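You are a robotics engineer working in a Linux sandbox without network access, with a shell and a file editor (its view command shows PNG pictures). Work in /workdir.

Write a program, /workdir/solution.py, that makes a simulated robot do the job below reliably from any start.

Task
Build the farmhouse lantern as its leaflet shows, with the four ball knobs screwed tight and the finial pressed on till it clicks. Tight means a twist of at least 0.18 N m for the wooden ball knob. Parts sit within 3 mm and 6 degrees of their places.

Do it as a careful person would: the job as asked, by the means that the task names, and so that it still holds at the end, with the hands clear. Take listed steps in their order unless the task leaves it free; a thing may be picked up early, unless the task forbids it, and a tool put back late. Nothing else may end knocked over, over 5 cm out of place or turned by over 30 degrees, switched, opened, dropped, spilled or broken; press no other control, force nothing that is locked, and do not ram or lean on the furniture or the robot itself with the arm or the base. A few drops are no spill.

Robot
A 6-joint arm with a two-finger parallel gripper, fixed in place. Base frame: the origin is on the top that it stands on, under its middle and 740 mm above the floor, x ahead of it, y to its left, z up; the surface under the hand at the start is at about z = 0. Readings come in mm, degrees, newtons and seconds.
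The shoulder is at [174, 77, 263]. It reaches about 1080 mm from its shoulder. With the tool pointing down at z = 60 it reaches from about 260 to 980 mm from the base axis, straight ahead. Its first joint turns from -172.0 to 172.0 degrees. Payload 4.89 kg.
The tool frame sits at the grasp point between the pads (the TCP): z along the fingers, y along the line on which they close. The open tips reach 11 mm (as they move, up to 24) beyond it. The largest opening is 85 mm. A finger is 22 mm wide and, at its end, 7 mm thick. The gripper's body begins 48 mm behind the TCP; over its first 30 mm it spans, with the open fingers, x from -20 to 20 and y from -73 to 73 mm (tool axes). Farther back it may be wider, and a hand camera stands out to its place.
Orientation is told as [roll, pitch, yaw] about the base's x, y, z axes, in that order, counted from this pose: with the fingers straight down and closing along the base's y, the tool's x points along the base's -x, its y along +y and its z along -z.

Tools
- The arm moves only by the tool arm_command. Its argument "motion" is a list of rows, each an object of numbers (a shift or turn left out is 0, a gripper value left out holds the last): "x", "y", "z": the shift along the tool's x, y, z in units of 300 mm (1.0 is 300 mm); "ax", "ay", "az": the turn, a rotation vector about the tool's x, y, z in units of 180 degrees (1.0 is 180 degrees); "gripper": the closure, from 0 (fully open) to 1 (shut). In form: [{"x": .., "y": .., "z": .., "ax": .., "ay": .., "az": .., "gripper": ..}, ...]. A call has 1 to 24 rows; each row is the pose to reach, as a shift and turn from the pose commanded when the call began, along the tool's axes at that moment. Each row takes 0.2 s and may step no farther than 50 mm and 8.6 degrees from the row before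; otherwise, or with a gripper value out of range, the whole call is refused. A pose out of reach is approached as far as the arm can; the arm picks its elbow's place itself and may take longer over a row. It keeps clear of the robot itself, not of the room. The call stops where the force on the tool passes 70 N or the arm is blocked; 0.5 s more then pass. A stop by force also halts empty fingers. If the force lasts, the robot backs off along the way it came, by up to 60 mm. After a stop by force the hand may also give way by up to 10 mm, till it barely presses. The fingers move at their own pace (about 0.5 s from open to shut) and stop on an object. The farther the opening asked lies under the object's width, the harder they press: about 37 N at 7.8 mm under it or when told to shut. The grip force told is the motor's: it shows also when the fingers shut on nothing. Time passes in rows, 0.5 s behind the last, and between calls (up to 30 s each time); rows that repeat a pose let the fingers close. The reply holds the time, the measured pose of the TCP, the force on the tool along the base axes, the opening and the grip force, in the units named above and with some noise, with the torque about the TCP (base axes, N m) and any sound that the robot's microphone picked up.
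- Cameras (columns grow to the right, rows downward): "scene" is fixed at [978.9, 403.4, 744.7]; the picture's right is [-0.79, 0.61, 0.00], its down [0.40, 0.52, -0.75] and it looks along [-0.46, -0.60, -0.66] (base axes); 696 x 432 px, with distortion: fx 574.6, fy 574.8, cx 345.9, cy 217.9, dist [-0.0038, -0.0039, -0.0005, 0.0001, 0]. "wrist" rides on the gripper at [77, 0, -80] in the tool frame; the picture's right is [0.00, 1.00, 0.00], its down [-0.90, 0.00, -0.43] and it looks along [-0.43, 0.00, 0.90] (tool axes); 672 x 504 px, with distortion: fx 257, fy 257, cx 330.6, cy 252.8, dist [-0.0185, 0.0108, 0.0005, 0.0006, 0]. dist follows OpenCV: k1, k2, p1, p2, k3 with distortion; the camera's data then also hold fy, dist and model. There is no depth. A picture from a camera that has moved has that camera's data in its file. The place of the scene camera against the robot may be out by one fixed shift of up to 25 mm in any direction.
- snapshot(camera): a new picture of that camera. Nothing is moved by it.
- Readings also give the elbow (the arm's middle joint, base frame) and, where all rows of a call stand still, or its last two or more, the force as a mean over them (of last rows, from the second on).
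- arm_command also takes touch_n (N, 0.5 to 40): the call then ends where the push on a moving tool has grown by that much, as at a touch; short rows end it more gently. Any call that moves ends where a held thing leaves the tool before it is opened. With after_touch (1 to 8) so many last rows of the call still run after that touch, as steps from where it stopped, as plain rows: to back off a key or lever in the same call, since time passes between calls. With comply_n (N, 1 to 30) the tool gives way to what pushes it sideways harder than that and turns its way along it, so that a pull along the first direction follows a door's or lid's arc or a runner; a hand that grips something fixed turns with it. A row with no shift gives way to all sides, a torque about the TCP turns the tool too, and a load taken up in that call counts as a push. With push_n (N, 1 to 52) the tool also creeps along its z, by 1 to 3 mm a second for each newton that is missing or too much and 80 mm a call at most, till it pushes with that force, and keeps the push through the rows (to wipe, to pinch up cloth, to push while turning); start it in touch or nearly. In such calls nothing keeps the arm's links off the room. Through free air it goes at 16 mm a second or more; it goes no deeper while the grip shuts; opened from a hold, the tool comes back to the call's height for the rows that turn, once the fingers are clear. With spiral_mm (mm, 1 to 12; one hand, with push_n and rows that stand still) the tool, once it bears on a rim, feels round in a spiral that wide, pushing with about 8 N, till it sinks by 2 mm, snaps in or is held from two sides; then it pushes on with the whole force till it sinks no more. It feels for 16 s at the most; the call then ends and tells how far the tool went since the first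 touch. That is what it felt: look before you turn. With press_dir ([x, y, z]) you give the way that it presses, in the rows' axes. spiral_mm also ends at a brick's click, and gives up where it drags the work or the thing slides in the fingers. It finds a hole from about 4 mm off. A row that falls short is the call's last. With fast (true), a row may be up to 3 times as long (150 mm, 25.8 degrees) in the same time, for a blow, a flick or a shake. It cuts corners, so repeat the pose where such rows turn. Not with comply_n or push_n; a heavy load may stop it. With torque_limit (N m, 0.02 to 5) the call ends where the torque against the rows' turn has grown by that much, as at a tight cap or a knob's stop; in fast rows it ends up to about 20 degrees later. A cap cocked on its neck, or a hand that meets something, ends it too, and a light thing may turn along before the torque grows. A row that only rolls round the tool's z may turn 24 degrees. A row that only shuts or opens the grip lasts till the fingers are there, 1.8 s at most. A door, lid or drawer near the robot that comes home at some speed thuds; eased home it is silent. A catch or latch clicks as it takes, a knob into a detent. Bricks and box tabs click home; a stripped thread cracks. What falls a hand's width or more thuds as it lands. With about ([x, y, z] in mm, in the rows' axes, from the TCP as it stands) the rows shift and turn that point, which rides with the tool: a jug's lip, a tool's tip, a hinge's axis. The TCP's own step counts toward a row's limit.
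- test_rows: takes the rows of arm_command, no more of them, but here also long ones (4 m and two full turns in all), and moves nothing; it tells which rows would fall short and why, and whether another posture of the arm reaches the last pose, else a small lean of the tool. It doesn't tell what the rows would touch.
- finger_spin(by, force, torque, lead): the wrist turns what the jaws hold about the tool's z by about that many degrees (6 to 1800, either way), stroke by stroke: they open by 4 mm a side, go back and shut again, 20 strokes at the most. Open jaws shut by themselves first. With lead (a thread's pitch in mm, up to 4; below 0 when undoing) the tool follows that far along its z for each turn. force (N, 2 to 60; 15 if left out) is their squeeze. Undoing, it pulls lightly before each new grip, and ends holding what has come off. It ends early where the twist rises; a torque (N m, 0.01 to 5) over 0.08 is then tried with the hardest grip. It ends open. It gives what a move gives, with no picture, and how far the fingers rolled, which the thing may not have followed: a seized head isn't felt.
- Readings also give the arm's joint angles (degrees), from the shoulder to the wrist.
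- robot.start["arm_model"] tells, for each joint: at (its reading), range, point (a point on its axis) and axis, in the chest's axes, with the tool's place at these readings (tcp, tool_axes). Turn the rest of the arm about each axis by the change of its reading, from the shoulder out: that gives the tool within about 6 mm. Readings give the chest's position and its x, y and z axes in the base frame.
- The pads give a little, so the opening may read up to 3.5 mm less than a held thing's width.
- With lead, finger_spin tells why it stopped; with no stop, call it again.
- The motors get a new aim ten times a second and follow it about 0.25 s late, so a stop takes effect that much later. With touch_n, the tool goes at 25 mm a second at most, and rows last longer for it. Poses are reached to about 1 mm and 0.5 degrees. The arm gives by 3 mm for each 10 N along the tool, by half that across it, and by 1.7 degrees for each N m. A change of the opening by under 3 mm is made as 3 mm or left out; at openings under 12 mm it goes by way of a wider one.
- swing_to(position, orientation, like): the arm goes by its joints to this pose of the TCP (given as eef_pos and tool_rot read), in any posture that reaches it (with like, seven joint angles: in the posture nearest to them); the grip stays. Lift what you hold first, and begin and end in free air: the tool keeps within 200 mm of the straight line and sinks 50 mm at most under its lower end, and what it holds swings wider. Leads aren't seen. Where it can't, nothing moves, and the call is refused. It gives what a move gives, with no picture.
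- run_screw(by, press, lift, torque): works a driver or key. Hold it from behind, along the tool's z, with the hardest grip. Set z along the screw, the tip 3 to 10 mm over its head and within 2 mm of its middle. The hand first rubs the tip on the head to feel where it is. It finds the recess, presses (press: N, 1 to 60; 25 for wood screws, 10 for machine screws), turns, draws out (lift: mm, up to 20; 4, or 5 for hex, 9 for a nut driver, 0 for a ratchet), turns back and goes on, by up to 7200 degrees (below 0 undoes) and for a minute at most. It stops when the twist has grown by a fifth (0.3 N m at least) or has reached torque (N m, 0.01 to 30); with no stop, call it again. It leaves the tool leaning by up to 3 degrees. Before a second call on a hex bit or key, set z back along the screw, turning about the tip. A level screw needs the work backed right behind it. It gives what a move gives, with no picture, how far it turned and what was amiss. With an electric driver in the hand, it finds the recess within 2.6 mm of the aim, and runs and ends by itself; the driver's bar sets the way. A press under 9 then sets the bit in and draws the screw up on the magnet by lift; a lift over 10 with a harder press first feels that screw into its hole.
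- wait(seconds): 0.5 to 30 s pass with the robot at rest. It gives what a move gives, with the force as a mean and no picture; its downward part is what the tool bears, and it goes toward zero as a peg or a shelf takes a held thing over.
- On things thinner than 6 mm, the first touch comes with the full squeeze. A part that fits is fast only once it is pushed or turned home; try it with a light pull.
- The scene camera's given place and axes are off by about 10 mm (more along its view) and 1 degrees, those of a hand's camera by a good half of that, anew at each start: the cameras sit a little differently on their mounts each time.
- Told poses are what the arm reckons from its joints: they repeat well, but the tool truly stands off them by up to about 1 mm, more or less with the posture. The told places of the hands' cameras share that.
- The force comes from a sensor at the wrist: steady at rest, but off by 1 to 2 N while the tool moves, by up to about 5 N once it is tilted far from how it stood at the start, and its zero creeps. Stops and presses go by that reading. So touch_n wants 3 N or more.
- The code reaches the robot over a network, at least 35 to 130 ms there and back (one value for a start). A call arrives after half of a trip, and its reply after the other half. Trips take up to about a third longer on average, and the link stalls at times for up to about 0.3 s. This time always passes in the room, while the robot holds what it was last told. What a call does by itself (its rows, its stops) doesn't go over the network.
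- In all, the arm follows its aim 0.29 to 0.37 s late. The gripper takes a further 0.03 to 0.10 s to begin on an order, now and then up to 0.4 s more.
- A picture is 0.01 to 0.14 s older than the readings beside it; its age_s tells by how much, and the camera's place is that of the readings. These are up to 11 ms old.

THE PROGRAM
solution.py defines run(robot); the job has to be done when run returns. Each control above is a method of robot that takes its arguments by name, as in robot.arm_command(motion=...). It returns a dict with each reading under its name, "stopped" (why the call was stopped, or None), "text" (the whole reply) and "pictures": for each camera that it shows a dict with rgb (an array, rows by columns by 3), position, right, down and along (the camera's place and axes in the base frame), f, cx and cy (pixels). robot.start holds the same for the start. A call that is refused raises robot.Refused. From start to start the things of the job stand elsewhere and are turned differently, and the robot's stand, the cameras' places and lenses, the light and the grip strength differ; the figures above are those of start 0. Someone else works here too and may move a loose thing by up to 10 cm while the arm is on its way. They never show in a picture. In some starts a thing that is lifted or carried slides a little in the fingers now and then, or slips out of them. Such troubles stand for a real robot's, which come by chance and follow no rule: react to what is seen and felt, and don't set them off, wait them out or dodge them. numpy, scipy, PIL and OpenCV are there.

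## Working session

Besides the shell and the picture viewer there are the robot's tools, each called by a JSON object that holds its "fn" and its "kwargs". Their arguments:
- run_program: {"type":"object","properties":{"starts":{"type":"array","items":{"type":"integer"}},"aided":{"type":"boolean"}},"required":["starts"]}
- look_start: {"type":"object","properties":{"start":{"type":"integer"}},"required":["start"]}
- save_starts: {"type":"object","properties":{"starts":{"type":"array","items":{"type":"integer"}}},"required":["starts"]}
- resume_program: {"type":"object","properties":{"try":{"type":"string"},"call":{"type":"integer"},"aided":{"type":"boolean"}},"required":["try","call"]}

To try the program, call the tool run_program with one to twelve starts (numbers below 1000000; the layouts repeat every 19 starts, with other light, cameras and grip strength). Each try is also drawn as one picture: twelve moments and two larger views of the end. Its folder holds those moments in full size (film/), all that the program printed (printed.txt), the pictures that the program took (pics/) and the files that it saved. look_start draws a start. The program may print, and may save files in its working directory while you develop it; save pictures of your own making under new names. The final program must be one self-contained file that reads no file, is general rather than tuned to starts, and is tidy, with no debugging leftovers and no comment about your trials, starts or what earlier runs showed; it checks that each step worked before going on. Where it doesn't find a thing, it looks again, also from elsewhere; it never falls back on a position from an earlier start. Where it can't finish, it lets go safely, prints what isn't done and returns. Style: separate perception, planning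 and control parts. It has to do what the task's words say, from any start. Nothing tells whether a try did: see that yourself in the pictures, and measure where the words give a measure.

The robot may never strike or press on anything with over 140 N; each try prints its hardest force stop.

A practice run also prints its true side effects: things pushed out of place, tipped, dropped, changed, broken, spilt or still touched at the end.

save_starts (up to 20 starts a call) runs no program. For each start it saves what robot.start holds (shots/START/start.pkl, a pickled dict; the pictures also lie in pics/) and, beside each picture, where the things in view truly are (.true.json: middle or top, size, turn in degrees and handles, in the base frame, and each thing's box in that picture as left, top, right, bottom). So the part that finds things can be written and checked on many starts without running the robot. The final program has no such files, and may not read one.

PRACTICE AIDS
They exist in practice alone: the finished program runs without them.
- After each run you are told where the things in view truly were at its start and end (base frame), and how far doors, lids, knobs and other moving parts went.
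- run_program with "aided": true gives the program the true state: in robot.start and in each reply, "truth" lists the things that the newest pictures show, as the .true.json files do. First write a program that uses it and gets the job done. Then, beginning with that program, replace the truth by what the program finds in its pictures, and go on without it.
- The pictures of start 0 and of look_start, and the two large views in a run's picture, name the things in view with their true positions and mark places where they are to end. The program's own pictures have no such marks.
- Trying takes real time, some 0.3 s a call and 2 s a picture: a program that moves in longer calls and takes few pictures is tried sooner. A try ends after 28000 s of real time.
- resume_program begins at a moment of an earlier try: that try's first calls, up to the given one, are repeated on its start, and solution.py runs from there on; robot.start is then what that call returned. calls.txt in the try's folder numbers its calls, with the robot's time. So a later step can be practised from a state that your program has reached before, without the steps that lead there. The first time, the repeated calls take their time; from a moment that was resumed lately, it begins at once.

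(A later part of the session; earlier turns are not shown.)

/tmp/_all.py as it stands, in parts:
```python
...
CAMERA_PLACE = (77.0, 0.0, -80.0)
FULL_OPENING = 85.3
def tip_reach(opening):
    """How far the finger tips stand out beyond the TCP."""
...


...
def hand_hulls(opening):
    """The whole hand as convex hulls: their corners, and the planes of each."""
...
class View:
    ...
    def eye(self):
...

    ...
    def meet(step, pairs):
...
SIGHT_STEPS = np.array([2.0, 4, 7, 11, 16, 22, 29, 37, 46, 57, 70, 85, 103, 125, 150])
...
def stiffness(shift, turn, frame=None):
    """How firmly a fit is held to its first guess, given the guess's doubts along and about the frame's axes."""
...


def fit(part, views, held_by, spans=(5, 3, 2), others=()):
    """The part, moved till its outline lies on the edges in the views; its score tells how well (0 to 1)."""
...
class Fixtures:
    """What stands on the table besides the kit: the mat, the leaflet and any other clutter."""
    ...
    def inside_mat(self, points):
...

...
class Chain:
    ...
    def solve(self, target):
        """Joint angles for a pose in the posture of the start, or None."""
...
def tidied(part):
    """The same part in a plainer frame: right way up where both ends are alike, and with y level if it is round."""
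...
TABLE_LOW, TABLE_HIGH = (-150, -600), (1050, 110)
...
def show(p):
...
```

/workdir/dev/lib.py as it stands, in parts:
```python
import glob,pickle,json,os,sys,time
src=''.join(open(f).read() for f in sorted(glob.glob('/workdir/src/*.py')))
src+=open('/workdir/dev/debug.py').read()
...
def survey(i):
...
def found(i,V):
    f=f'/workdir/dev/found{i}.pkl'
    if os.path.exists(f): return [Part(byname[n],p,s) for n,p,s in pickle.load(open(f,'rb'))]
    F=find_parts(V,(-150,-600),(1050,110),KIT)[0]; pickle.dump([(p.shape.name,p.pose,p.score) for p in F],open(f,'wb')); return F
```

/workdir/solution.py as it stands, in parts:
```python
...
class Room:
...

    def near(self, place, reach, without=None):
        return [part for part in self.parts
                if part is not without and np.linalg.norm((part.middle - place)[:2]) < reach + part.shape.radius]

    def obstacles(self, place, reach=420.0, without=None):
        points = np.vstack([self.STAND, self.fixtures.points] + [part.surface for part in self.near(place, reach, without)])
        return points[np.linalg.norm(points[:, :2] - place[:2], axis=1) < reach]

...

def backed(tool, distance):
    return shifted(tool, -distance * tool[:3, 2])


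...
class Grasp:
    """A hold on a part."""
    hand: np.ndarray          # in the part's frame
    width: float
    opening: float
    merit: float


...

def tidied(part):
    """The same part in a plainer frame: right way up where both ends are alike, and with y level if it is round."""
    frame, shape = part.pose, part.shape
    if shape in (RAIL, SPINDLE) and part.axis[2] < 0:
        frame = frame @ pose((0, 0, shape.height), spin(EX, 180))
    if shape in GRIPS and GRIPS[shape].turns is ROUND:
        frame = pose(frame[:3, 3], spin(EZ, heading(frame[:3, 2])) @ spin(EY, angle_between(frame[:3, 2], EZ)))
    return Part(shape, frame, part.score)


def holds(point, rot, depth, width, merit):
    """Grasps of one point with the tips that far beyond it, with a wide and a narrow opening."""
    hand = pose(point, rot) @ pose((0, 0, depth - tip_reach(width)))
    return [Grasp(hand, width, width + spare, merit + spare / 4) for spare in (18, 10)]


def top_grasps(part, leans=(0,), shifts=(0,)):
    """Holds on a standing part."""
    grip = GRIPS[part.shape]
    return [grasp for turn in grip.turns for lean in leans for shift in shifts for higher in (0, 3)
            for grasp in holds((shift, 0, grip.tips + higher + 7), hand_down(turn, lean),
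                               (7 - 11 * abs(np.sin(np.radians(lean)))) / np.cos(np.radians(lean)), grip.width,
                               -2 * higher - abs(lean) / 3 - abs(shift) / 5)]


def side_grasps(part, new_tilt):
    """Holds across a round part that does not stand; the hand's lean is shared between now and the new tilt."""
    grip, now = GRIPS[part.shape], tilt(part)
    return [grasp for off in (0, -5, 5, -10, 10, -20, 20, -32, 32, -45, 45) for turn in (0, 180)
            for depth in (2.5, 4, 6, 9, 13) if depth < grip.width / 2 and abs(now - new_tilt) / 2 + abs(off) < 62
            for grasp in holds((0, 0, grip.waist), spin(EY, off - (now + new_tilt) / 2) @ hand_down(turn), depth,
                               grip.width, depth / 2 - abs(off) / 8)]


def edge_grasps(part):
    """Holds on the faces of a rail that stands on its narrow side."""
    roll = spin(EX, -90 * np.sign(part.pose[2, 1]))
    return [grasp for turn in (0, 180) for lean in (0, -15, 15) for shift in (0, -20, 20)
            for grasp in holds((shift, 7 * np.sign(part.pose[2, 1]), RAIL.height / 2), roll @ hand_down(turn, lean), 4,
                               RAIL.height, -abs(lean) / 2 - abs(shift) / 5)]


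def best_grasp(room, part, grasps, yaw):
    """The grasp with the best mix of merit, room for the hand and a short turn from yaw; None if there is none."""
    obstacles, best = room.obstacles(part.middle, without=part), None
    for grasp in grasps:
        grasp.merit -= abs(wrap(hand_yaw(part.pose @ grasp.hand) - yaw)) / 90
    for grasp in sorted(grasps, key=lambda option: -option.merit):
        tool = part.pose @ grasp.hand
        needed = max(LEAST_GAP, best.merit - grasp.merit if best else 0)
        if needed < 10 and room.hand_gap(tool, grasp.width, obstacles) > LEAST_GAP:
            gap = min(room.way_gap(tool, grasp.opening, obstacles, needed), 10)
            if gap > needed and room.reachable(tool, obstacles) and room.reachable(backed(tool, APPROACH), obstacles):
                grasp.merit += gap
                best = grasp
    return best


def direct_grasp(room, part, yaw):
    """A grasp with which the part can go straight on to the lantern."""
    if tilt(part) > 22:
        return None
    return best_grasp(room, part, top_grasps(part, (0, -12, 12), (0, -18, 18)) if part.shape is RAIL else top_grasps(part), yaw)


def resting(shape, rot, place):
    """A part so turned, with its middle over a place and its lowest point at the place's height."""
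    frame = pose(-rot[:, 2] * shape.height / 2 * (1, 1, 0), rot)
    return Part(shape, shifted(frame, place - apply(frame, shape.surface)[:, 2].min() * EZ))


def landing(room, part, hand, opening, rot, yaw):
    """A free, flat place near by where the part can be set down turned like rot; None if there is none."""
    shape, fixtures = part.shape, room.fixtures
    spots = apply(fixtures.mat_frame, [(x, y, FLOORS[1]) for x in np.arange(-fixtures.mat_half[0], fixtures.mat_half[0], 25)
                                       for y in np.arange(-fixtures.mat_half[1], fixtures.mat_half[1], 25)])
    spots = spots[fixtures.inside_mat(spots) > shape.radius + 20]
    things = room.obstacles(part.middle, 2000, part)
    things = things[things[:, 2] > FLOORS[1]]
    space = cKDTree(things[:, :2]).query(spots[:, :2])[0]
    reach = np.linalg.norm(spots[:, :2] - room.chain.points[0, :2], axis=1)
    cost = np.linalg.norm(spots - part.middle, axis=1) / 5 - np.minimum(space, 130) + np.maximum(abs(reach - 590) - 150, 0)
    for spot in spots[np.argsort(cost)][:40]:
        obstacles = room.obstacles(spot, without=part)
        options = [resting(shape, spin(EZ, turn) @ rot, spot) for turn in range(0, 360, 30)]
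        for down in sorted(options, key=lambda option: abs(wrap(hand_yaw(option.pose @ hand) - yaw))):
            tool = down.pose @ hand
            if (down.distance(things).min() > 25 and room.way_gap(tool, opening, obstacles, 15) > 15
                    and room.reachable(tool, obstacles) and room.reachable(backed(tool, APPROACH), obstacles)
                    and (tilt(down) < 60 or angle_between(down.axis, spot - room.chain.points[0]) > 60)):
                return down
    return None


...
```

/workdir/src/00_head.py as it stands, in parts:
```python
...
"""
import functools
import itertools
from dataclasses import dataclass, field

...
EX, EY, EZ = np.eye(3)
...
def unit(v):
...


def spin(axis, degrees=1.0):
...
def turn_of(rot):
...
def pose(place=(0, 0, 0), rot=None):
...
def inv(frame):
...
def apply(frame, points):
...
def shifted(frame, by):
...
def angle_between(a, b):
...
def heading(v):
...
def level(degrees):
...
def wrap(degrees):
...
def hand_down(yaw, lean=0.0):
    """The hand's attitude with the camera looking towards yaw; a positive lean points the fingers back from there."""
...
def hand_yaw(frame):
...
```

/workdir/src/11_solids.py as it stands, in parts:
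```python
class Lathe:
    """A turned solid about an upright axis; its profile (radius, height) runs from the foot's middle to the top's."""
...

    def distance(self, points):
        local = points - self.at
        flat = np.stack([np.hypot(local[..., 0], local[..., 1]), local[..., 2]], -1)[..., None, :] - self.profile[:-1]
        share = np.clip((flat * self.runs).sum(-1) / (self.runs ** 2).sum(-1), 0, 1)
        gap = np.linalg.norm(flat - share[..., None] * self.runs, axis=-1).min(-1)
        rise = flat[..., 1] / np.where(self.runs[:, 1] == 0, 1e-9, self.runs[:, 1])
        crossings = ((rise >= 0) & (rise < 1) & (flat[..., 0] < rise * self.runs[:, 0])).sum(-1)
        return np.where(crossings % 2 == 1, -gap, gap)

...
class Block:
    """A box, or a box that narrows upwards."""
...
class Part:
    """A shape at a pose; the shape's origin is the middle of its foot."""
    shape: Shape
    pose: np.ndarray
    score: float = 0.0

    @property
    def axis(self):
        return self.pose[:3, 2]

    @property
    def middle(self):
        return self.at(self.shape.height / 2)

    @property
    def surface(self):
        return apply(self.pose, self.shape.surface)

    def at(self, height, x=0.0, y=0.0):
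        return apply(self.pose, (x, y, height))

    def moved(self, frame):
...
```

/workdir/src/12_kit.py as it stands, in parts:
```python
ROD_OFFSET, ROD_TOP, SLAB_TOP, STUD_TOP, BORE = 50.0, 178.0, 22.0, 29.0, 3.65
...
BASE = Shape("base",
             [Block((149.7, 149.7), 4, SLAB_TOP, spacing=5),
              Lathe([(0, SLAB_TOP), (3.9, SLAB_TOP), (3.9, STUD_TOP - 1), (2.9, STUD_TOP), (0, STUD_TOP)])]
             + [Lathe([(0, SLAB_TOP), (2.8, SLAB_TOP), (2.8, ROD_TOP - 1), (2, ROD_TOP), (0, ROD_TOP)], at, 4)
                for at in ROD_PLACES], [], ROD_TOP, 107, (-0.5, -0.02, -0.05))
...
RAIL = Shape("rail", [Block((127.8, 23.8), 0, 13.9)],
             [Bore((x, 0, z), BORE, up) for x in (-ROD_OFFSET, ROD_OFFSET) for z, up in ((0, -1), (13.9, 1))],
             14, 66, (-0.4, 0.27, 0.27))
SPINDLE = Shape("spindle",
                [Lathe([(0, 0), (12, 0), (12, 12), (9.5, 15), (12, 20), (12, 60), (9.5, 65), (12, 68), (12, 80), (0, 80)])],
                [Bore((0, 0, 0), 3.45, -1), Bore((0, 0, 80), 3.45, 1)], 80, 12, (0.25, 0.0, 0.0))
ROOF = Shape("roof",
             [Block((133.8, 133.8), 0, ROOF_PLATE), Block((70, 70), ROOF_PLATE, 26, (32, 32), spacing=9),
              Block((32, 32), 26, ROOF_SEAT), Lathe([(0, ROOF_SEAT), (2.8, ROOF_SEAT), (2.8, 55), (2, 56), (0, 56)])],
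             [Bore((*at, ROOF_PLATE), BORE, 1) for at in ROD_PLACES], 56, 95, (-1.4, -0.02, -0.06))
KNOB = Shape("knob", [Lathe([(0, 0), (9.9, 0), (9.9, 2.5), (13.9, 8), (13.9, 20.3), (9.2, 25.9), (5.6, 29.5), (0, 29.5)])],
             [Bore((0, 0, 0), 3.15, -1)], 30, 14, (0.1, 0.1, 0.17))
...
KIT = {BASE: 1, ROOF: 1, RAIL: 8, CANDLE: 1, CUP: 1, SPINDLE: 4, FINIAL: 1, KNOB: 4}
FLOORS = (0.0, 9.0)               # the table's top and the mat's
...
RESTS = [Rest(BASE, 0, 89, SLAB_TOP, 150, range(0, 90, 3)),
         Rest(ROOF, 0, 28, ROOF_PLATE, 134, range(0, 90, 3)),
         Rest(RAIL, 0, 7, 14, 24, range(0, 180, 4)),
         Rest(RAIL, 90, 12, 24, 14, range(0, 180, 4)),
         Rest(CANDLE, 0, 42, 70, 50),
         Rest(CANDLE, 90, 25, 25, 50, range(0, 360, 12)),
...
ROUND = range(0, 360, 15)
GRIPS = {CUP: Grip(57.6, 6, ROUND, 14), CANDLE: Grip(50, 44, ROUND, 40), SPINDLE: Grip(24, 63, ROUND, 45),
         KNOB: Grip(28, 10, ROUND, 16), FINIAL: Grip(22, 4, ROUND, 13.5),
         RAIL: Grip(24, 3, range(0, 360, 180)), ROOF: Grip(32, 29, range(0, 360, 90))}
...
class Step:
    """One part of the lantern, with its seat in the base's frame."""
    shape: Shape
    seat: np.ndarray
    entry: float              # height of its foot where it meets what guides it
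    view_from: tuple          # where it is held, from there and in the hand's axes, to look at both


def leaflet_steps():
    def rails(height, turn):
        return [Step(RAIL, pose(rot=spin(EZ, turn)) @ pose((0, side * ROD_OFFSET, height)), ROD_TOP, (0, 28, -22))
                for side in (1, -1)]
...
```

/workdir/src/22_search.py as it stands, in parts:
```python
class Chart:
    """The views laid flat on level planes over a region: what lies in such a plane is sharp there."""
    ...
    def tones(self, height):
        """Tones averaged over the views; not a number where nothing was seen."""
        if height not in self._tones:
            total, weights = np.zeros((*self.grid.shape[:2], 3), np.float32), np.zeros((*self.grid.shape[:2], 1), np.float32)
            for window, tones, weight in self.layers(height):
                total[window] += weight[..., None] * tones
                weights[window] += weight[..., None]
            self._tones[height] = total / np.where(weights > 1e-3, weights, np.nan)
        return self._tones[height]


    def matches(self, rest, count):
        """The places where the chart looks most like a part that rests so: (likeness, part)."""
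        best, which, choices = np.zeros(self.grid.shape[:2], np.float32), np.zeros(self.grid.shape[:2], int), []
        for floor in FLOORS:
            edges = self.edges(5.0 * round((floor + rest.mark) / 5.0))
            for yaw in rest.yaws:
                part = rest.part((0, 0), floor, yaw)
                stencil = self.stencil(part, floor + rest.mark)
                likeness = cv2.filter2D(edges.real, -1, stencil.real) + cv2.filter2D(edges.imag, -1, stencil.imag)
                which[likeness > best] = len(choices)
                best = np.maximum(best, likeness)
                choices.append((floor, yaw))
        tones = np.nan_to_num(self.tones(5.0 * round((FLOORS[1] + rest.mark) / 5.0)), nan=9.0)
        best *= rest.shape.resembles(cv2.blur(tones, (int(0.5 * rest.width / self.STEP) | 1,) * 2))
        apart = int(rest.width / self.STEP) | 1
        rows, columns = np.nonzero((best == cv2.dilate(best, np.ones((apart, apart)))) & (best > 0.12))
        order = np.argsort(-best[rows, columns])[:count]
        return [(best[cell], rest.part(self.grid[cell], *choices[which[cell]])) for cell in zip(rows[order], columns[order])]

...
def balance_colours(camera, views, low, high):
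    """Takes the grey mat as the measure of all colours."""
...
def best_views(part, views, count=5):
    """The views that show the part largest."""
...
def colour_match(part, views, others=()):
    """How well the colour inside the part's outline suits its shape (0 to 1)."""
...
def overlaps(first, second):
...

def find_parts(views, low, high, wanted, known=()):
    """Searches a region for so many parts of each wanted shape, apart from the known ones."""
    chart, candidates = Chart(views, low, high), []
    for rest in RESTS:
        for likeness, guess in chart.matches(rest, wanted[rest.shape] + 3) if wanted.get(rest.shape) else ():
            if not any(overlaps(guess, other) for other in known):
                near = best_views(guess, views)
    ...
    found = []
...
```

```bash
cd /workdir && export OMP_NUM_THREADS=1 OPENBLAS_NUM_THREADS=1 && python - <<'EOF'
def sub(f,a,b):
    s=open('/workdir/src/'+f).read(); assert a in s,(f,a); open('/workdir/src/'+f,'w').write(s.replace(a,b))
sub('11_solids.py','''    @property
    def surface(self):
        return apply(self.pose, self.shape.surface)
''','''    @property
    def tilt(self):
        return angle_between(self.axis, EZ)

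    @property
    def surface(self):
        return apply(self.pose, self.shape.surface)
''')
sub('11_solids.py','''    def distance(self, points):
        """Distance from the part's''','''    def turned(self, rot, pivot):
        return self.moved(pose(pivot - rot @ pivot, rot))

    def distance(self, points):
        """Distance from the part's''')
sub('22_search.py','''        return self._tones[height]


''','''        return self._tones[height]

''')
s=open('/workdir/src/22_search.py').read()
s=s[:s.index('def find_parts')]+'''def tidied(part):
    """The same part in a plainer frame: right way up where both ends are alike; if round, square or with y level."""
    if part.shape in (RAIL, SPINDLE) and part.axis[2] < 0:
        part = Part(part.shape, part.pose @ pose((0, 0, part.shape.height), spin(EX, 180)), part.score)
    if part.shape in GRIPS and GRIPS[part.shape].turns is ROUND:
        square = np.radians(part.tilt) * part.shape.radius < 3.5 and np.radians(part.tilt) * part.shape.height < 8
        rot = np.eye(3) if square else spin(EZ, heading(part.axis)) @ spin(EY, part.tilt)
        part = part.turned(rot @ part.pose[:3, :3].T, part.middle)
    return part


def variants(part):
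    """Ways in which a roughly fitted part may truly lie: a knob on any facet, the others rocked by the mat's edge."""
    if part.shape is KNOB:
        return [part.turned(spin(EZ, yaw) @ spin(EY, roll) @ part.pose[:3, :3].T, part.middle)
                for roll in (0, 54, 90, 130, 180) for yaw in range(0, 360, 30 if roll % 180 else 360)]
    along = level(heading(part.pose[:3, 0] if abs(part.pose[2, 0]) < 0.7 else part.axis))
    rocks = [spin(np.cross(EZ, way), side * np.degrees(9 / np.ptp(part.surface @ way)))
             for way in (along, np.cross(EZ, along)) for side in (-1, 1)]
    pivot = np.array([*part.middle[:2], 15.0])
    return [part.turned(rock, pivot).moved(pose(lift * EZ)) for rock in [np.eye(3)] + rocks for lift in (0, -4, 4)]


def examine(part, views, others):
    """The best fit of a part near its last known pose, in views from several sides."""
    rough = fit(part, views, stiffness(4, 2), (10, 5, 3), others)
    best = max((fit(guess, views, stiffness(4, 5), (6, 3, 2), others) for guess in variants(rough)),
               key=lambda option: option.score)
    best.score *= colour_match(best, views, others) ** 0.25
    return tidied(best)


def credible(part):
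    """Whether the part's fit is good enough to believe in it; a bare wooden knob is faint on a wooden table."""
    return part.score > (0.3 if part.shape is KNOB else 0.45)


def find_parts(views, low, high, wanted, known=()):
    """Searches a region for so many parts of each wanted shape, apart from the known ones."""
    chart, candidates = Chart(views, low, high), []
    for rest in RESTS:
        for guess in chart.matches(rest, wanted[rest.shape] + 3) if wanted.get(rest.shape) else ():
            if not any(overlaps(guess, other) for other in known):
                near = best_views(guess, views)
                part = fit(guess, near, stiffness(5.0, (5.0, 5.0, 8.0)), (6, 4, 2, 2), known)
                part.score *= colour_match(part, near, known) ** 0.25
                candidates.append(part)
    found = []
    for part in sorted(candidates, key=lambda candidate: -candidate.score):
        if (part.score > 0.3 and sum(other.shape is part.shape for other in found) < wanted[part.shape]
                and not any(overlaps(part, other) for other in found)):
            found.append(part)
    return [tidied(part) for part in found]
'''
s=s.replace('''"""The places where the chart looks most like a part that rests so: (likeness, part)."""''','''"""Parts that rest so, at the places where the chart looks most like them."""''')
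s=s.replace("return [(best[cell], rest.part(self.grid[cell], *choices[which[cell]])) for cell","return [rest.part(self.grid[cell], *choices[which[cell]]) for cell")
open('/workdir/src/22_search.py','w').write(s)
EOF
sed -i 's/KIT)\[0\]; pickle/KIT); pickle/' dev/lib.py
cat > src/30_room.py <<'EOF'


# ======================================================================================================================
# Planning
# ======================================================================================================================

APPROACH = 70.0               # the last stretch to a part runs this far along the fingers


def backed(tool, distance):
    return shifted(tool, -distance * tool[:3, 2])


class Chain:
    """The arm's joints, as the robot describes them."""
    REAR_LIMIT = -120.0       # the room behind the robot is unseen, so its joints stay ahead of this x
    SWING_LIMIT = -105.5      # beyond this angle of the first joint the forearm nears the post on the stand
    ELBOW_RANGE = (12.0, 157.0)
    SPARE = np.array([5, 5, 0, 5, 5, 12])

    def __init__(self, start):
        model, chest = start["arm_model"], pose(start["chest position"], np.array(start["chest axes"]).T)
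        used = np.flatnonzero(np.any(model["axis"], axis=1))
        self.rest, self.limits = np.array(model["at"])[used], np.array(model["range"])[used]
        self.limits += np.c_[self.SPARE, -self.SPARE]
        self.limits[0, 0], self.limits[2] = self.SWING_LIMIT, self.ELBOW_RANGE
        self.points = apply(chest, np.array(model["point"])[used])
        self.axes = unit(np.array(model["axis"])[used] @ chest[:3, :3].T)
        self.tool = chest @ pose(model["tcp"], Rotation.from_matrix(np.array(model["tool_axes"]).T).as_matrix())
        self.hub = self.points[0] * (1, 1, 0)
        self.hand_length = (self.tool[:3, 3] - self.points[4]) @ self.tool[:3, 2]

    def forward(self, joints):
        """The tool's pose, and a point on and the direction of each joint's axis."""
        frame, points, axes = np.eye(4), [], []
        for point, axis, angle in zip(self.points, self.axes, joints - self.rest):
            points.append(apply(frame, point))
            axes.append(frame[:3, :3] @ axis)
            rot = spin(axis, angle)
            frame = frame @ pose(point - rot @ point, rot)
        return frame @ self.tool, np.array(points), np.array(axes)

    def wrist(self, tool):
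        """Bearing and reach of the point where the last two axes meet."""
        place = backed(tool, self.hand_length)[:3, 3] - self.hub
        return np.array([heading(place), np.hypot(*place[:2])])

    def angles(self, target):
        """Joint angles for a pose in the posture of the start, or None."""
        joints, swing = self.rest.copy(), wrap(self.wrist(target)[0] - self.wrist(self.tool)[0])
        joints[0] += swing
        joints[-1] += swing - wrap(hand_yaw(target) - hand_yaw(self.tool))
        for _ in range(25):
            tool, points, axes = self.forward(joints)
            error = np.r_[target[:3, 3] - tool[:3, 3], 5 * turn_of(target @ inv(tool))]
            if np.linalg.norm(error) < 1:
                return np.r_[joints[:-1], wrap(joints[-1])]
            slopes = np.c_[np.radians(np.cross(axes, tool[:3, 3] - points)), 5 * axes].T
            step = np.linalg.solve(slopes.T @ slopes + 0.05 * np.eye(len(joints)), slopes.T @ error)
            joints += step * min(1, 25 / abs(step).max())
        return None

    def links(self, target):
        """Points along the forearm and the wrist at a pose; None where the arm can't hold it clear of itself."""
        joints = self.angles(target)
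        if joints is None or (joints < self.limits[:, 0]).any() or (joints > self.limits[:, 1]).any() or joints[4] < 20:
            return None
        points = self.forward(joints)[1]
        hand = np.linspace(target[:3, 3], backed(target, self.hand_length)[:3, 3], 6)
        if (points[2:, 0].min() < self.REAR_LIMIT or np.linalg.norm(hand - points[1], axis=1).min() < 155
                or np.linalg.norm(points[3] - self.hub - 150 * EZ) < 180):
            return None
        corners = [*points[2:5], hand[-1], points[5]]
        return np.vstack([np.linspace(a, b, 9 if k == 0 else 4) for k, (a, b) in enumerate(zip(corners, corners[1:]))])


class Room:
    """What is known of the table: the fixtures, the lantern so far and the loose parts."""
    STAND = np.vstack([Block((370, 442), 0, 72).surface(8.0) - 30 * EX,
                       Lathe([(0, 72), (36, 72), (36, 800), (0, 800)], (-153, -145)).surface(12.0)])
    LINK_RADIUS, FAR, FLOOR_GAP = 50.0, 25.0, 0.4
    TALLEST_LOOSE = 95.0

    def __init__(self, chain, fixtures, parts):
        self.chain, self.fixtures = chain, fixtures
        self.base = next(part for part in parts if part.shape is BASE)
        self.loose = [part for part in parts if part.shape is not BASE]
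        self.built = []
        self.shunned = []         # poses that failed, each with the tool's axis that mattered

    def seat(self, step):
        return Part(step.shape, self.base.pose @ step.seat)

    @property
    def lantern(self):
        return [self.base] + [self.seat(step) for step in self.built]

    @property
    def parts(self):
        return self.lantern + self.loose

    def missing(self):
        return {shape: count - sum(part.shape is shape for part in self.parts) for shape, count in KIT.items()}

    def near(self, place, reach, without=None):
        return [part for part in self.parts
                if part is not without and np.linalg.norm((part.middle - place)[:2]) < reach + part.shape.radius]

    def obstacles(self, place, reach=420.0, without=None):
        points = np.vstack([self.STAND, self.fixtures.points] + [part.surface for part in self.near(place, reach, without)])
        return points[np.linalg.norm(points[:, :2] - place[:2], axis=1) < reach]

    def hand_gap(self, tool, opening, obstacles):
        """The least distance of the hand from the obstacles, FAR at the most; mat and table count only at a touch."""
        corners, hulls = hand_hulls(round(opening))
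        local = apply(inv(tool), obstacles)
        close = ((local > corners.min(0) - self.FAR) & (local < corners.max(0) + self.FAR)).all(1)
        gaps = np.min([(local[close] @ planes[:, :3].T + planes[:, 3]).max(1) for planes in hulls], axis=0)
        on_mat = obstacles[close, 2] == FLOORS[1]
        corners = apply(tool, corners)
        if min(corners[:, 2].min() - FLOORS[0], gaps[on_mat].min(initial=self.FAR)) < self.FLOOR_GAP:
            return 0.0
        return min(gaps[~on_mat].min(initial=self.FAR), corners[:, 0].min() - self.STAND[:, 0].min())

    def reachable(self, tool, obstacles):
        """Whether the arm can hold this pose with its links clear of everything."""
        if any(np.linalg.norm((tool - bad)[:3, 3]) < 12 and angle_between(tool[:3, axis], bad[:3, axis]) < 7
               for bad, axis in self.shunned):
            return False
        links = self.chain.links(tool)
        if links is None or links[:, 2].min() < self.LINK_RADIUS + 20:
            return False
        high = obstacles[obstacles[:, 2] > links[:, 2].min() - self.LINK_RADIUS][::3]
        return bool((np.linalg.norm(high[:, None] - links, axis=2) > self.LINK_RADIUS).all())

    def way_gap(self, tool, opening, obstacles, needed):
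        """The hand's least gap at a pose and on its way there; 0 if that is under what is needed, or out of reach."""
        above = backed(tool, APPROACH)
        stages = [backed(tool, back) for back in (0, 20, 45)] + [shifted(above, up * EZ) for up in (0, 45, 90)]
        gap = self.FAR
        for stage in stages:
            gap = min(gap, self.hand_gap(stage, opening, obstacles))
            if gap < needed:
                return 0.0
        return gap if all(self.reachable(stages[index], obstacles) for index in (0, 3, 5)) else 0.0

    def route(self, start, goal, opening, held=None):
        """Key poses from one pose to another: up, round the robot above all that is on the way, and down."""
        chain, turn = self.chain, wrap(hand_yaw(goal) - hand_yaw(start))
        first, last = chain.angles(start), chain.angles(goal)
        if first is not None and last is not None:
            by_joints = (last - first)[0] - (last - first)[-1]
            turn = by_joints + wrap(turn - by_joints)
        leans = [turn_of(end[:3, :3] @ hand_down(hand_yaw(end)).T) for end in (start, goal)]
        count = int(max(np.linalg.norm((goal - start)[:2, 3]) / 38, (abs(turn) + np.linalg.norm(leans[1] - leans[0])) / 7.5)) + 2
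        arc = []
        for (bearing, reach), lean, yaw in zip(np.linspace(chain.wrist(start), chain.wrist(goal), count),
                                               np.linspace(*leans, count), hand_yaw(start) + np.linspace(0, turn, count)):
            rot = spin(lean) @ hand_down(yaw)
            arc.append(pose(chain.hub + reach * level(bearing) + chain.hand_length * rot[:, 2] * (1, 1, 0), rot))
        load = np.vstack([hand_hulls(round(opening))[0]] + ([held.surface[::5]] if held else []))
        obstacles = self.obstacles((start + goal)[:3, 3] / 2, np.linalg.norm((goal - start)[:2, 3]) / 2 + 320)[::2]
        obstacles = obstacles[(obstacles[:, 2] > FLOORS[1]) & (obstacles[:, 2] < 320)]
        heights = np.zeros(len(arc))
        for index, frame in enumerate(arc):
            for points in (apply(frame, load[load[:, 2] > -60]), apply(frame, load[load[:, 2] <= -60])):
                under = ((obstacles[:, :2] > points[:, :2].min(0) - 18) & (obstacles[:, :2] < points[:, :2].max(0) + 18)).all(1)
                top = max(obstacles[under, 2].max(initial=0) + 20, self.TALLEST_LOOSE + 8)
                heights[index] = max(heights[index], top - points[:, 2].min())
        heights = ndimage.maximum_filter1d(heights, 3)
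        heights[[0, -1]] = np.maximum(heights[[0, -1]], (start[2, 3], goal[2, 3]))
        heights = (heights - 35 * abs(np.arange(len(arc)) - np.arange(len(arc))[:, None])).max(1)
        heights = np.minimum(np.maximum.accumulate(heights), np.maximum.accumulate(heights[::-1])[::-1])
        return [shifted(frame, height * EZ) for frame, height in zip(arc, heights)] + [goal]
EOF
cat > src/31_plans.py <<'EOF'


LEAST_GAP = 2.5
STANDING = 22.0               # a part that is tilted less counts as standing


@dataclass
class Grasp:
    """A hold on a part."""
    hand: np.ndarray          # in the part's frame
    width: float
    opening: float
    merit: float


def holds(point, rot, depth, width, merit):
    """Grasps of one point with the tips that far beyond it, with a wide and a narrow opening."""
    hand = pose(point, rot) @ pose((0, 0, depth - tip_reach(width)))
    return [Grasp(hand, width, width + spare, merit + spare / 4) for spare in (18, 10)]


def top_grasps(part, leans, shifts=(0,), raises=(0, 3)):
    """Holds on a standing part; only a rail can be taken off its middle."""
    grip, grasps = GRIPS[part.shape], []
    for turn, lean, shift, higher in itertools.product(grip.turns, leans, shifts if part.shape is RAIL else (0,), raises):
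        sine = np.sin(np.radians(lean))
        point = shift * EX - 7 * sine * level(turn) + (grip.tips + higher + 11 * abs(sine)) * EZ
        grasps += holds(point, hand_down(turn, lean), 0, grip.width, -2 * higher - abs(lean) / 3 - abs(shift) / 5)
    return grasps


def side_grasps(part, new_tilt):
    """Holds across a round part that does not stand; the hand's lean is shared between now and the new tilt."""
    grip = GRIPS[part.shape]
    return [grasp for off in (0, -5, 5, -10, 10, -20, 20, -32, 32, -45, 45) for turn in (0, 180)
            for depth in (1.3, 2.5, 4, 6, 9, 13) if depth < grip.width / 2 and abs(part.tilt - new_tilt) / 2 + abs(off) < 62
            for grasp in holds((0, 0, grip.waist), spin(EY, off - (part.tilt + new_tilt) / 2) @ hand_down(turn), depth,
                               grip.width, 3 * np.log(depth) - abs(off) / 8)]


def ball_grasps(part):
    """Holds on a knob from any side, however it lies."""
    return [grasp for yaw in range(0, 360, 20) for lean in (0, -18, 18, -35, 35) for depth in (3, 6)
            for grasp in holds((0, 0, KNOB.height / 2), part.pose[:3, :3].T @ hand_down(yaw, lean), depth, KNOB.height,
                               depth / 2 - abs(lean) / 5)]


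def edge_grasps(part):
    """Holds on the faces of a rail that stands on its narrow side."""
    side = np.sign(part.pose[2, 1])
    return [grasp for turn in (0, 180) for lean in (0, -15, 15, -30, 30) for shift in (0, -20, 20)
            for grasp in holds((shift, 7 * side, RAIL.height / 2), spin(EX, -90 * side) @ hand_down(turn, lean), 4,
                               RAIL.height, -abs(lean) / 2 - abs(shift) / 5)]


def best_grasp(room, part, grasps, yaw, usable=None):
    """The grasp with the best mix of merit, room for the hand and a short turn from yaw; None if there is none."""
    obstacles, best = room.obstacles(part.middle, without=part), None
    for grasp in grasps:
        grasp.merit -= abs(wrap(hand_yaw(part.pose @ grasp.hand) - yaw)) / 90
    for grasp in sorted(grasps, key=lambda option: -option.merit):
        tool = part.pose @ grasp.hand
        needed = max(LEAST_GAP, best.merit - grasp.merit if best else 0)
        if needed < 10 and room.hand_gap(tool, grasp.width, obstacles) > LEAST_GAP:
            gap = min(room.way_gap(tool, grasp.opening, obstacles, needed), 10)
            if gap > needed and (usable is None or usable(grasp)):
                grasp.merit += gap
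                best = grasp
    return best


def seating(room, step, held, yaw):
    """The hand's pose with the held part on its seat, and how far short of it the hand has to let go; or None."""
    grip, seat = GRIPS[step.shape], room.seat(step)
    obstacles, best, best_merit = room.obstacles(seat.middle), None, -np.inf
    tools = [seat.pose @ pose(rot=spin(EZ, turn)) @ inv(held.pose) for turn in grip.turns]
    for tool in sorted(tools, key=lambda option: abs(wrap(hand_yaw(option) - yaw))):
        for short in np.arange(0, step.rise - 20, 3.0) if step.shape is RAIL else (0,):
            gap = room.hand_gap(shifted(tool, short * seat.axis), grip.width + 8, obstacles)
            if gap > 3:
                merit = min(gap, 10 if short == 0 else 3) - short / 3 - abs(wrap(hand_yaw(tool) - yaw)) / 90
                if merit > best_merit and all(room.reachable(shifted(tool, up * seat.axis), obstacles)
                                              for up in (short, max(ROD_TOP - step.seat[2, 3], 0) + 40)):
                    best, best_merit = (tool, short), merit
                break
    return best


def direct_grasp(room, part, step, yaw):
    """A grasp with which the part can go straight on to the lantern."""
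    if part.tilt > STANDING:
        return None
    grasps = top_grasps(part, (0, -12, 12) if part.shape in (RAIL, ROOF) else (0,), (0, -18, 18))
    return best_grasp(room, part, grasps, yaw, lambda grasp: seating(room, step, Part(part.shape, inv(grasp.hand)), yaw))


def detours(part):
    """Ways to bring a part into a better state, best first: grasps, and the turn in which to set it down."""
    if part.tilt <= STANDING:
        yield top_grasps(part, (0, -12, 12, -24, 24), (0, -25, 25)), np.eye(3)
        yield top_grasps(part, (0, -15, 15, -36, 36, -48, 48), (0, -25, 25, -45, 45), (0, 4, 6.8)), np.eye(3)
    elif part.shape is RAIL:
        yield edge_grasps(part), spin(EX, 46 * np.sign(part.pose[2, 1]))
    elif part.shape is not ROOF:
        yield side_grasps(part, 0), np.eye(3)
        yield side_grasps(part, 90), spin(EY, 90)
    if part.shape is KNOB:
        yield ball_grasps(part), part.pose[:3, :3]


def resting(shape, rot, place):
    """A part so turned, with its middle over a place and its lowest point at the place's height."""
    frame = pose(-rot[:, 2] * shape.height / 2 * (1, 1, 0), rot)
    return Part(shape, shifted(frame, place - apply(frame, shape.surface)[:, 2].min() * EZ))


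def clears_floor(shape, rot, grasp):
    """Whether the hand stays above the floor when it sets the part down turned like rot."""
    tool = resting(shape, rot, np.zeros(3)).pose @ grasp.hand
    return apply(tool, hand_hulls(round(grasp.width))[0])[:, 2].min() > 1.0


def landing(room, part, grasp, rot, yaw):
    """The part as it would rest on a free, flat place near by, turned like rot; None if there is no such place."""
    shape, fixtures = part.shape, room.fixtures
    spots = apply(fixtures.mat_frame, [(x, y, FLOORS[1]) for x in np.arange(-fixtures.mat_half[0], fixtures.mat_half[0], 25)
                                       for y in np.arange(-fixtures.mat_half[1], fixtures.mat_half[1], 25)])
    spots = spots[fixtures.inside_mat(spots) > shape.radius + 20]
    things = room.obstacles(part.middle, 2000, part)
    things = things[things[:, 2] > FLOORS[1]]
    space = cKDTree(things[:, :2]).query(spots[:, :2])[0] - shape.radius
    reach = np.linalg.norm(spots - room.chain.hub, axis=1)
    cost = (np.linalg.norm(spots - part.middle, axis=1) / 5 - np.minimum(space, 110)
            + np.maximum(abs(reach - 570) - 150, 0) + np.maximum(220 - spots[:, 0], 0))
    for spot in spots[np.argsort(cost)][:40]:
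        obstacles = room.obstacles(spot, without=part)
        options = [resting(shape, spin(EZ, turn) @ rot, spot) for turn in range(0, 360, 30)]
        for down in sorted(options, key=lambda option: abs(wrap(hand_yaw(option.pose @ grasp.hand) - yaw))):
            if (down.distance(things).min() > 22 and room.way_gap(down.pose @ grasp.hand, grasp.width + 8, obstacles, 15)
                    and (down.tilt < 60 or best_grasp(room, tidied(down), upright_grasps(tidied(down)), yaw))):
                return down
    return None


def upright_grasps(part):
    return [grasp for grasp in side_grasps(part, 0) if clears_floor(part.shape, np.eye(3), grasp)]


def plan_pick(room, part, step, yaw):
    """How to take a part: a grasp, and where to set it down if it can't go straight on to the lantern; or None."""
    grasp = direct_grasp(room, part, step, yaw)
    if grasp:
        return grasp, None
    for grasps, rot in detours(part):
        grasp = best_grasp(room, part, [grasp for grasp in grasps if clears_floor(part.shape, rot, grasp)], yaw)
        down = grasp and landing(room.without(part), part, grasp, rot, hand_yaw(part.pose @ grasp.hand))
        if down:
            return grasp, down
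    return None


def easiest(room, step, yaw):
    """The loose part that suits the step best, or None."""
    def ease(part):
        grasp = direct_grasp(room, part, step, yaw)
        return (grasp.merit if grasp else -30) + 20 * part.score - np.linalg.norm(part.middle - room.base.middle) / 100

    parts = [part for part in room.loose if part.shape is step.shape]
    return max(parts, key=ease) if len(parts) > 1 else next(iter(parts), None)


def look_poses(room, place, yaw, count, distance, without=None):
    """Poses from which the camera has a clear sight of a place, each from another side."""
    obstacles, screens, chosen = room.obstacles(place), room.near(place, 150, without), []
    options = [(abs(turn) / 30 + lean / 10 + farther / 15,
                backed(pose(place, spin(level(side), lean) @ hand_down(yaw + turn)), distance + farther))
               for turn in (0, -60, 60, -120, 120, 180) for lean in (0, 20, 36) for farther in (0, 45, 100)
               for side in range(0, 360, 45 if lean else 360)]
    for _, tool in sorted(options, key=lambda option: option[0]):
        sight = apply(tool, CAMERA_PLACE) - place
        if (len(chosen) < count and angle_between(sight, EZ) < 45
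                and all(angle_between(sight, apply(other, CAMERA_PLACE) - place) > 30 for other in chosen)
                and all(screen.distance(place + unit(sight) * SIGHT_STEPS[4:, None]).min() > 10 for screen in screens)
                and room.hand_gap(tool, FULL_OPENING, obstacles) > 15 and room.reachable(tool, obstacles)):
            chosen.append(tool)
    return chosen
EOF
python - <<'EOF'
def sub(f,a,b):
    s=open('/workdir/src/'+f).read(); assert a in s,(f,a); open('/workdir/src/'+f,'w').write(s.replace(a,b))
sub('12_kit.py','''to look at both
''','''to look at both

    @property
    def rise(self):
        return self.entry - self.seat[2, 3]
''')
sub('00_head.py','import functools','import copy\nimport functools')
sub('00_head.py','dataclass, field','dataclass')
sub('30_room.py','''    def near(self, place, reach, without=None):
        return [part for part in self.parts
                if part is not without and np.linalg.norm((part.middle - place)[:2]) < reach + part.shape.radius]

    def obstacles(self, place, reach=420.0, without=None):
        points = np.vstack([self.STAND, self.fixtures.points] + [part.surface for part in self.near(place, reach, without)])
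''','''    def without(self, part):
        """The room as it would be with a loose part taken out."""
        other = copy.copy(self)
        other.loose = [loose for loose in self.loose if loose is not part]
        return other

    def near(self, place, reach):
        return [part for part in self.parts if np.linalg.norm((part.middle - place)[:2]) < reach + part.shape.radius]

    def obstacles(self, place, reach=420.0):
        points = np.vstack([self.STAND, self.fixtures.points] + [part.surface for part in self.near(place, reach)])
''')
sub('31_plans.py','room.obstacles(part.middle, without=part), None','room.without(part).obstacles(part.middle), None')
sub('31_plans.py','room.obstacles(part.middle, 2000, part)','room.obstacles(part.middle, 2000)')
sub('31_plans.py','room.obstacles(spot, without=part)','room.obstacles(spot)')
sub('31_plans.py','distance, without=None):','distance):')
sub('31_plans.py','''    obstacles, screens, chosen = room.obstacles(place), room.near(place, 150, without), []
''','''    obstacles, chosen = room.obstacles(place), []
    screens = [part for part in room.near(place, 150) if part.distance(place[None])[0] > 12]
''')
sub('31_plans.py','''    grasp = direct_grasp(room, part, step, yaw)
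    if grasp:
        return grasp, None
''','''    room = room.without(part)
    grasp = direct_grasp(room, part, step, yaw)
    if grasp:
        return grasp, None
''')
sub('31_plans.py','landing(room.without(part), part','landing(room, part')
EOF
cat > dev/t8.py <<'EOF'
exec(open('/workdir/dev/lib.py').read())
lo,hi=TABLE_LOW,TABLE_HIGH
def make_room(i):
    cam,V,sp=survey(i); balance_colours(cam,V,lo,hi); F=found(i,V)
    st=pickle.load(open(f'/workdir/shots/{i}/start.pkl','rb'))
    room=Room(Chain(st),Fixtures(Chart(V,lo,hi),sp,[p for p in F if p.shape in (BASE,ROOF)]),F)
    room.base=examine(room.base,best_views(room.base,V),[])
    room.loose=[examine(p,best_views(p,V),[]) if abs(room.fixtures.inside_mat(p.middle))<p.shape.radius and p.shape is not KNOB else p for p in room.loose]
    return room
for i in map(int,sys.argv[1:]):
    room=make_room(i)
    out=[];t=time.time();yaw=0
    for step in leaflet_steps():
        m='';hand=None
        for k in range(4):
            p=easiest(room,step,yaw)
            if not p: m+='NONE';break
            n=len(look_poses(room,p.middle,yaw,2,125))
            if n<2: m+='LOOK%d'%n
            plan=plan_pick(room,p,step,yaw); room.loose.remove(p)
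            if not plan: m+='NOPLAN(%s)'%show(p);break
            g,d=plan
            if not d: m+='%.0f'%g.merit; hand=g.hand; break
            m+='>%d(%.0f,l%d)'%(d.tilt,g.merit,angle_between((p.pose@g.hand)[:3,2],-EZ))
            if p.shape is RAIL: d=resting(RAIL,spin(EZ,heading(d.pose[:,0])),d.middle*(1,1,0)+9*EZ)
            d.score=.8;room.loose.append(tidied(d))
        if hand is not None:
            tool,short=seating(room,step,Part(step.shape,inv(hand)),yaw); m+='/%d'%short if short else ''; yaw=hand_yaw(tool)
        out.append(step.shape.name[:2]+m); room.built.append(step)
    print(i,'%.0fs'%(time.time()-t),*out,flush=True)
EOF
cat > dev/all.sh <<'EOF'
#!/bin/bash
export OMP_NUM_THREADS=1 OPENBLAS_NUM_THREADS=1
python $1 0 1 2 3 4 5 6 7 8 9 > /tmp/a.txt 2>&1 & python $1 10 11 12 13 14 15 16 17 18 > /tmp/b.txt 2>&1; wait; cat /tmp/a.txt /tmp/b.txt
EOF
chmod +x dev/all.sh; dev/all.sh dev/t8.py
```

```text
0 36s cu14 ca14 ra14/84 ra14/84 ra14/69 ra14/69 sp14 sp14 sp14 sp14 ra10 ra3 ra14 raNOPLAN(rail [  77.7 -277.9   15.3] tilt 0.9 hd 27.1 sc 0.78) ro14 kn14 kn14 kn14 kn>0(10,l11)14 fi>90(21,l0)>0(18,l40)14
1 20s cu14 ca14 ra14/84 ra14/84 ra14/69 ra14/69 sp14 sp14 sp14 sp14 ra14 ra14 ra1 ra10 ro10 kn14 kn14 kn14 kn14 fi>0(18,l40)14
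2 30s cu14 ca14 ra14/84 ra14/84 ra14/69 ra14/69 sp14 sp14 sp14 sp14 ra14 ra14 ra10 raNOPLAN(rail [ 244.7 -170.5   14.2] tilt 0.2 hd 1.9 sc 0.75) ro>0(6,l23)14 kn14 kn14 kn14 kn14 fi>90(21,l0)>0(18,l40)14
3 17s cu14 ca14 ra14/84 ra14/84 ra14/69 ra14/69 sp14 sp14 sp14 sp14 ra14 ra10 ra7 raNOPLAN(rail [ 273.6 -113.1    6.4] tilt 0.8 hd 176.0 sc 0.79) ro10 kn14 kn14 kn14 kn14 fi>90(18,l0)>0(18,l45)14
4 21s cu14 ca14 ra14/84 ra14/84 ra14/69 ra14/69 sp14 sp14 sp14 sp14 ra14 ra14 ra10 ra0 ro14 kn14 kn14 kn14 kn14 fi>0(17,l34)14
5 28s cu14 ca14 ra14/84 ra14/84 ra14/69 ra14/69 sp14 sp14 sp14 sp14 ra14 ra14 ra10 ra>0(6,l29)14 ro>0(-2,l42)14 kn14 kn14 kn14 kn14 fi>0(17,l38)14
6 15s cu14 ca14 ra14/84 ra14/84 ra14/69 ra14/69 sp14 sp14 sp14 sp14 ra14 ra14 ra14 ra14 ro14 kn14 kn14 kn14 kn14 fi>90(14,l0)>0(17,l40)14
7 29s cu14 ca14 ra14/84 ra14/84 ra14/69 ra14/69 sp14 sp14 sp14 sp14 ra14 ra8 ra10 ra4 ro>0(6,l23)14 kn14 kn14 kn14 kn14 fi>0(17,l38)14
8 30s cu14 ca14 ra14/84 ra14/84 ra14/69 ra14/69 sp14 sp14 sp14 sp14 ra14 ra14 ra-3 ra>0(6,l23)14 ro>0(6,l23)14 kn14 kn14 kn14 kn14 fi>0(18,l44)14
9 23s cu14 ca14 ra14/84 ra14/84 ra14/69 ra14/69 sp14 sp14 sp14 sp14 ra12 ra14 ra10 ra10 ro>0(2,l29)14 kn14 kn14 kn14 kn14 fi>90(21,l0)>0(17,l40)14
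10 19s cu13 ca14 ra14/84 ra14/84 ra14/69 ra14/69 sp14 sp14 sp14 sp14 ra14 ra13 ra10 ra10 ro>0(6,l23)14 kn14 kn14 kn14 kn14 fi>90(21,l0)>0(16,l35)14
11 30s cu14 ca14 ra14/84 ra14/84 ra14/69 ra14/69 sp14 sp14 sp14 sp>0(12,l54)14 ra14 ra14 ra>0(6,l20)14 raNOPLAN(rail [ 173.4 -119.1   13.7] tilt 7.2 hd 88.9 sc 0.77) ro>0(6,l23)14 kn14 kn14 kn14 kn>90(20,l0)>0(19,l35)14 fi>0(16,l34)14
12 19s cu14 ca14 ra14/84 ra14/84 ra14/69 ra14/69 sp14 sp14 sp14 sp14 ra14 ra13 ra10 ra7 ro>0(6,l23)14 kn14 kn14 kn>0(19,l45)14 kn>0(18,l45)14 fi>0(16,l40)14
13 17s cu14 ca14 ra14/84 ra14/84 ra14/69 ra14/69 sp14 sp14 sp14 sp14 ra14 ra14 ra10 ra7 ro10 kn14 kn14 kn14 kn14 fi>0(17,l34)14
14 44s cu14 ca14 ra14/84 ra14/84 ra14/69 ra14/69 sp14 sp14 sp14 sp>0(10,l11)14 ra14 ra14 ra-1 ra>0(-0,l23)14 ro>0(-2,l47)14 kn14 kn14 kn14 kn14 fi>90(20,l0)>0(18,l45)14
15 27s cu14 ca14 ra14/84 ra12/84 ra14/69 ra14/69 sp14 sp14 sp14 sp>0(10,l11)14 ra14 ra12 ra>0(1,l16)14 ra>45(14,l0)14 ro10 kn14 kn14 kn14 knNONE fi>0(17,l35)14
16 22s cu14 ca14 ra14/84 ra14/84 ra14/69 ra14/69 sp14 sp14 sp14 sp14 ra14 ra13 ra6 ra>46(7,l14)14 ro10 kn14 kn14 kn14 kn>89(17,l0)>0(18,l39)14 fi>90(21,l0)>0(16,l35)14
17 19s cu14 ca14 ra14/84 ra14/84 ra14/69 ra14/69 sp14 sp14 sp14 sp14 ra14 ra14 ra14 ra14 ro10 kn14 kn14 kn14 kn>0(10,l11)14 fi>0(17,l34)14
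18 24s cu14 ca14 ra14/84 ra14/84 ra14/69 ra14/69 sp14 sp14 sp14 sp14 ra14 ra14 ra10 ra>0(1,l18)14 ro10 kn14 kn14 kn14 kn14 fi>90(20,l0)>0(18,l45)14
```

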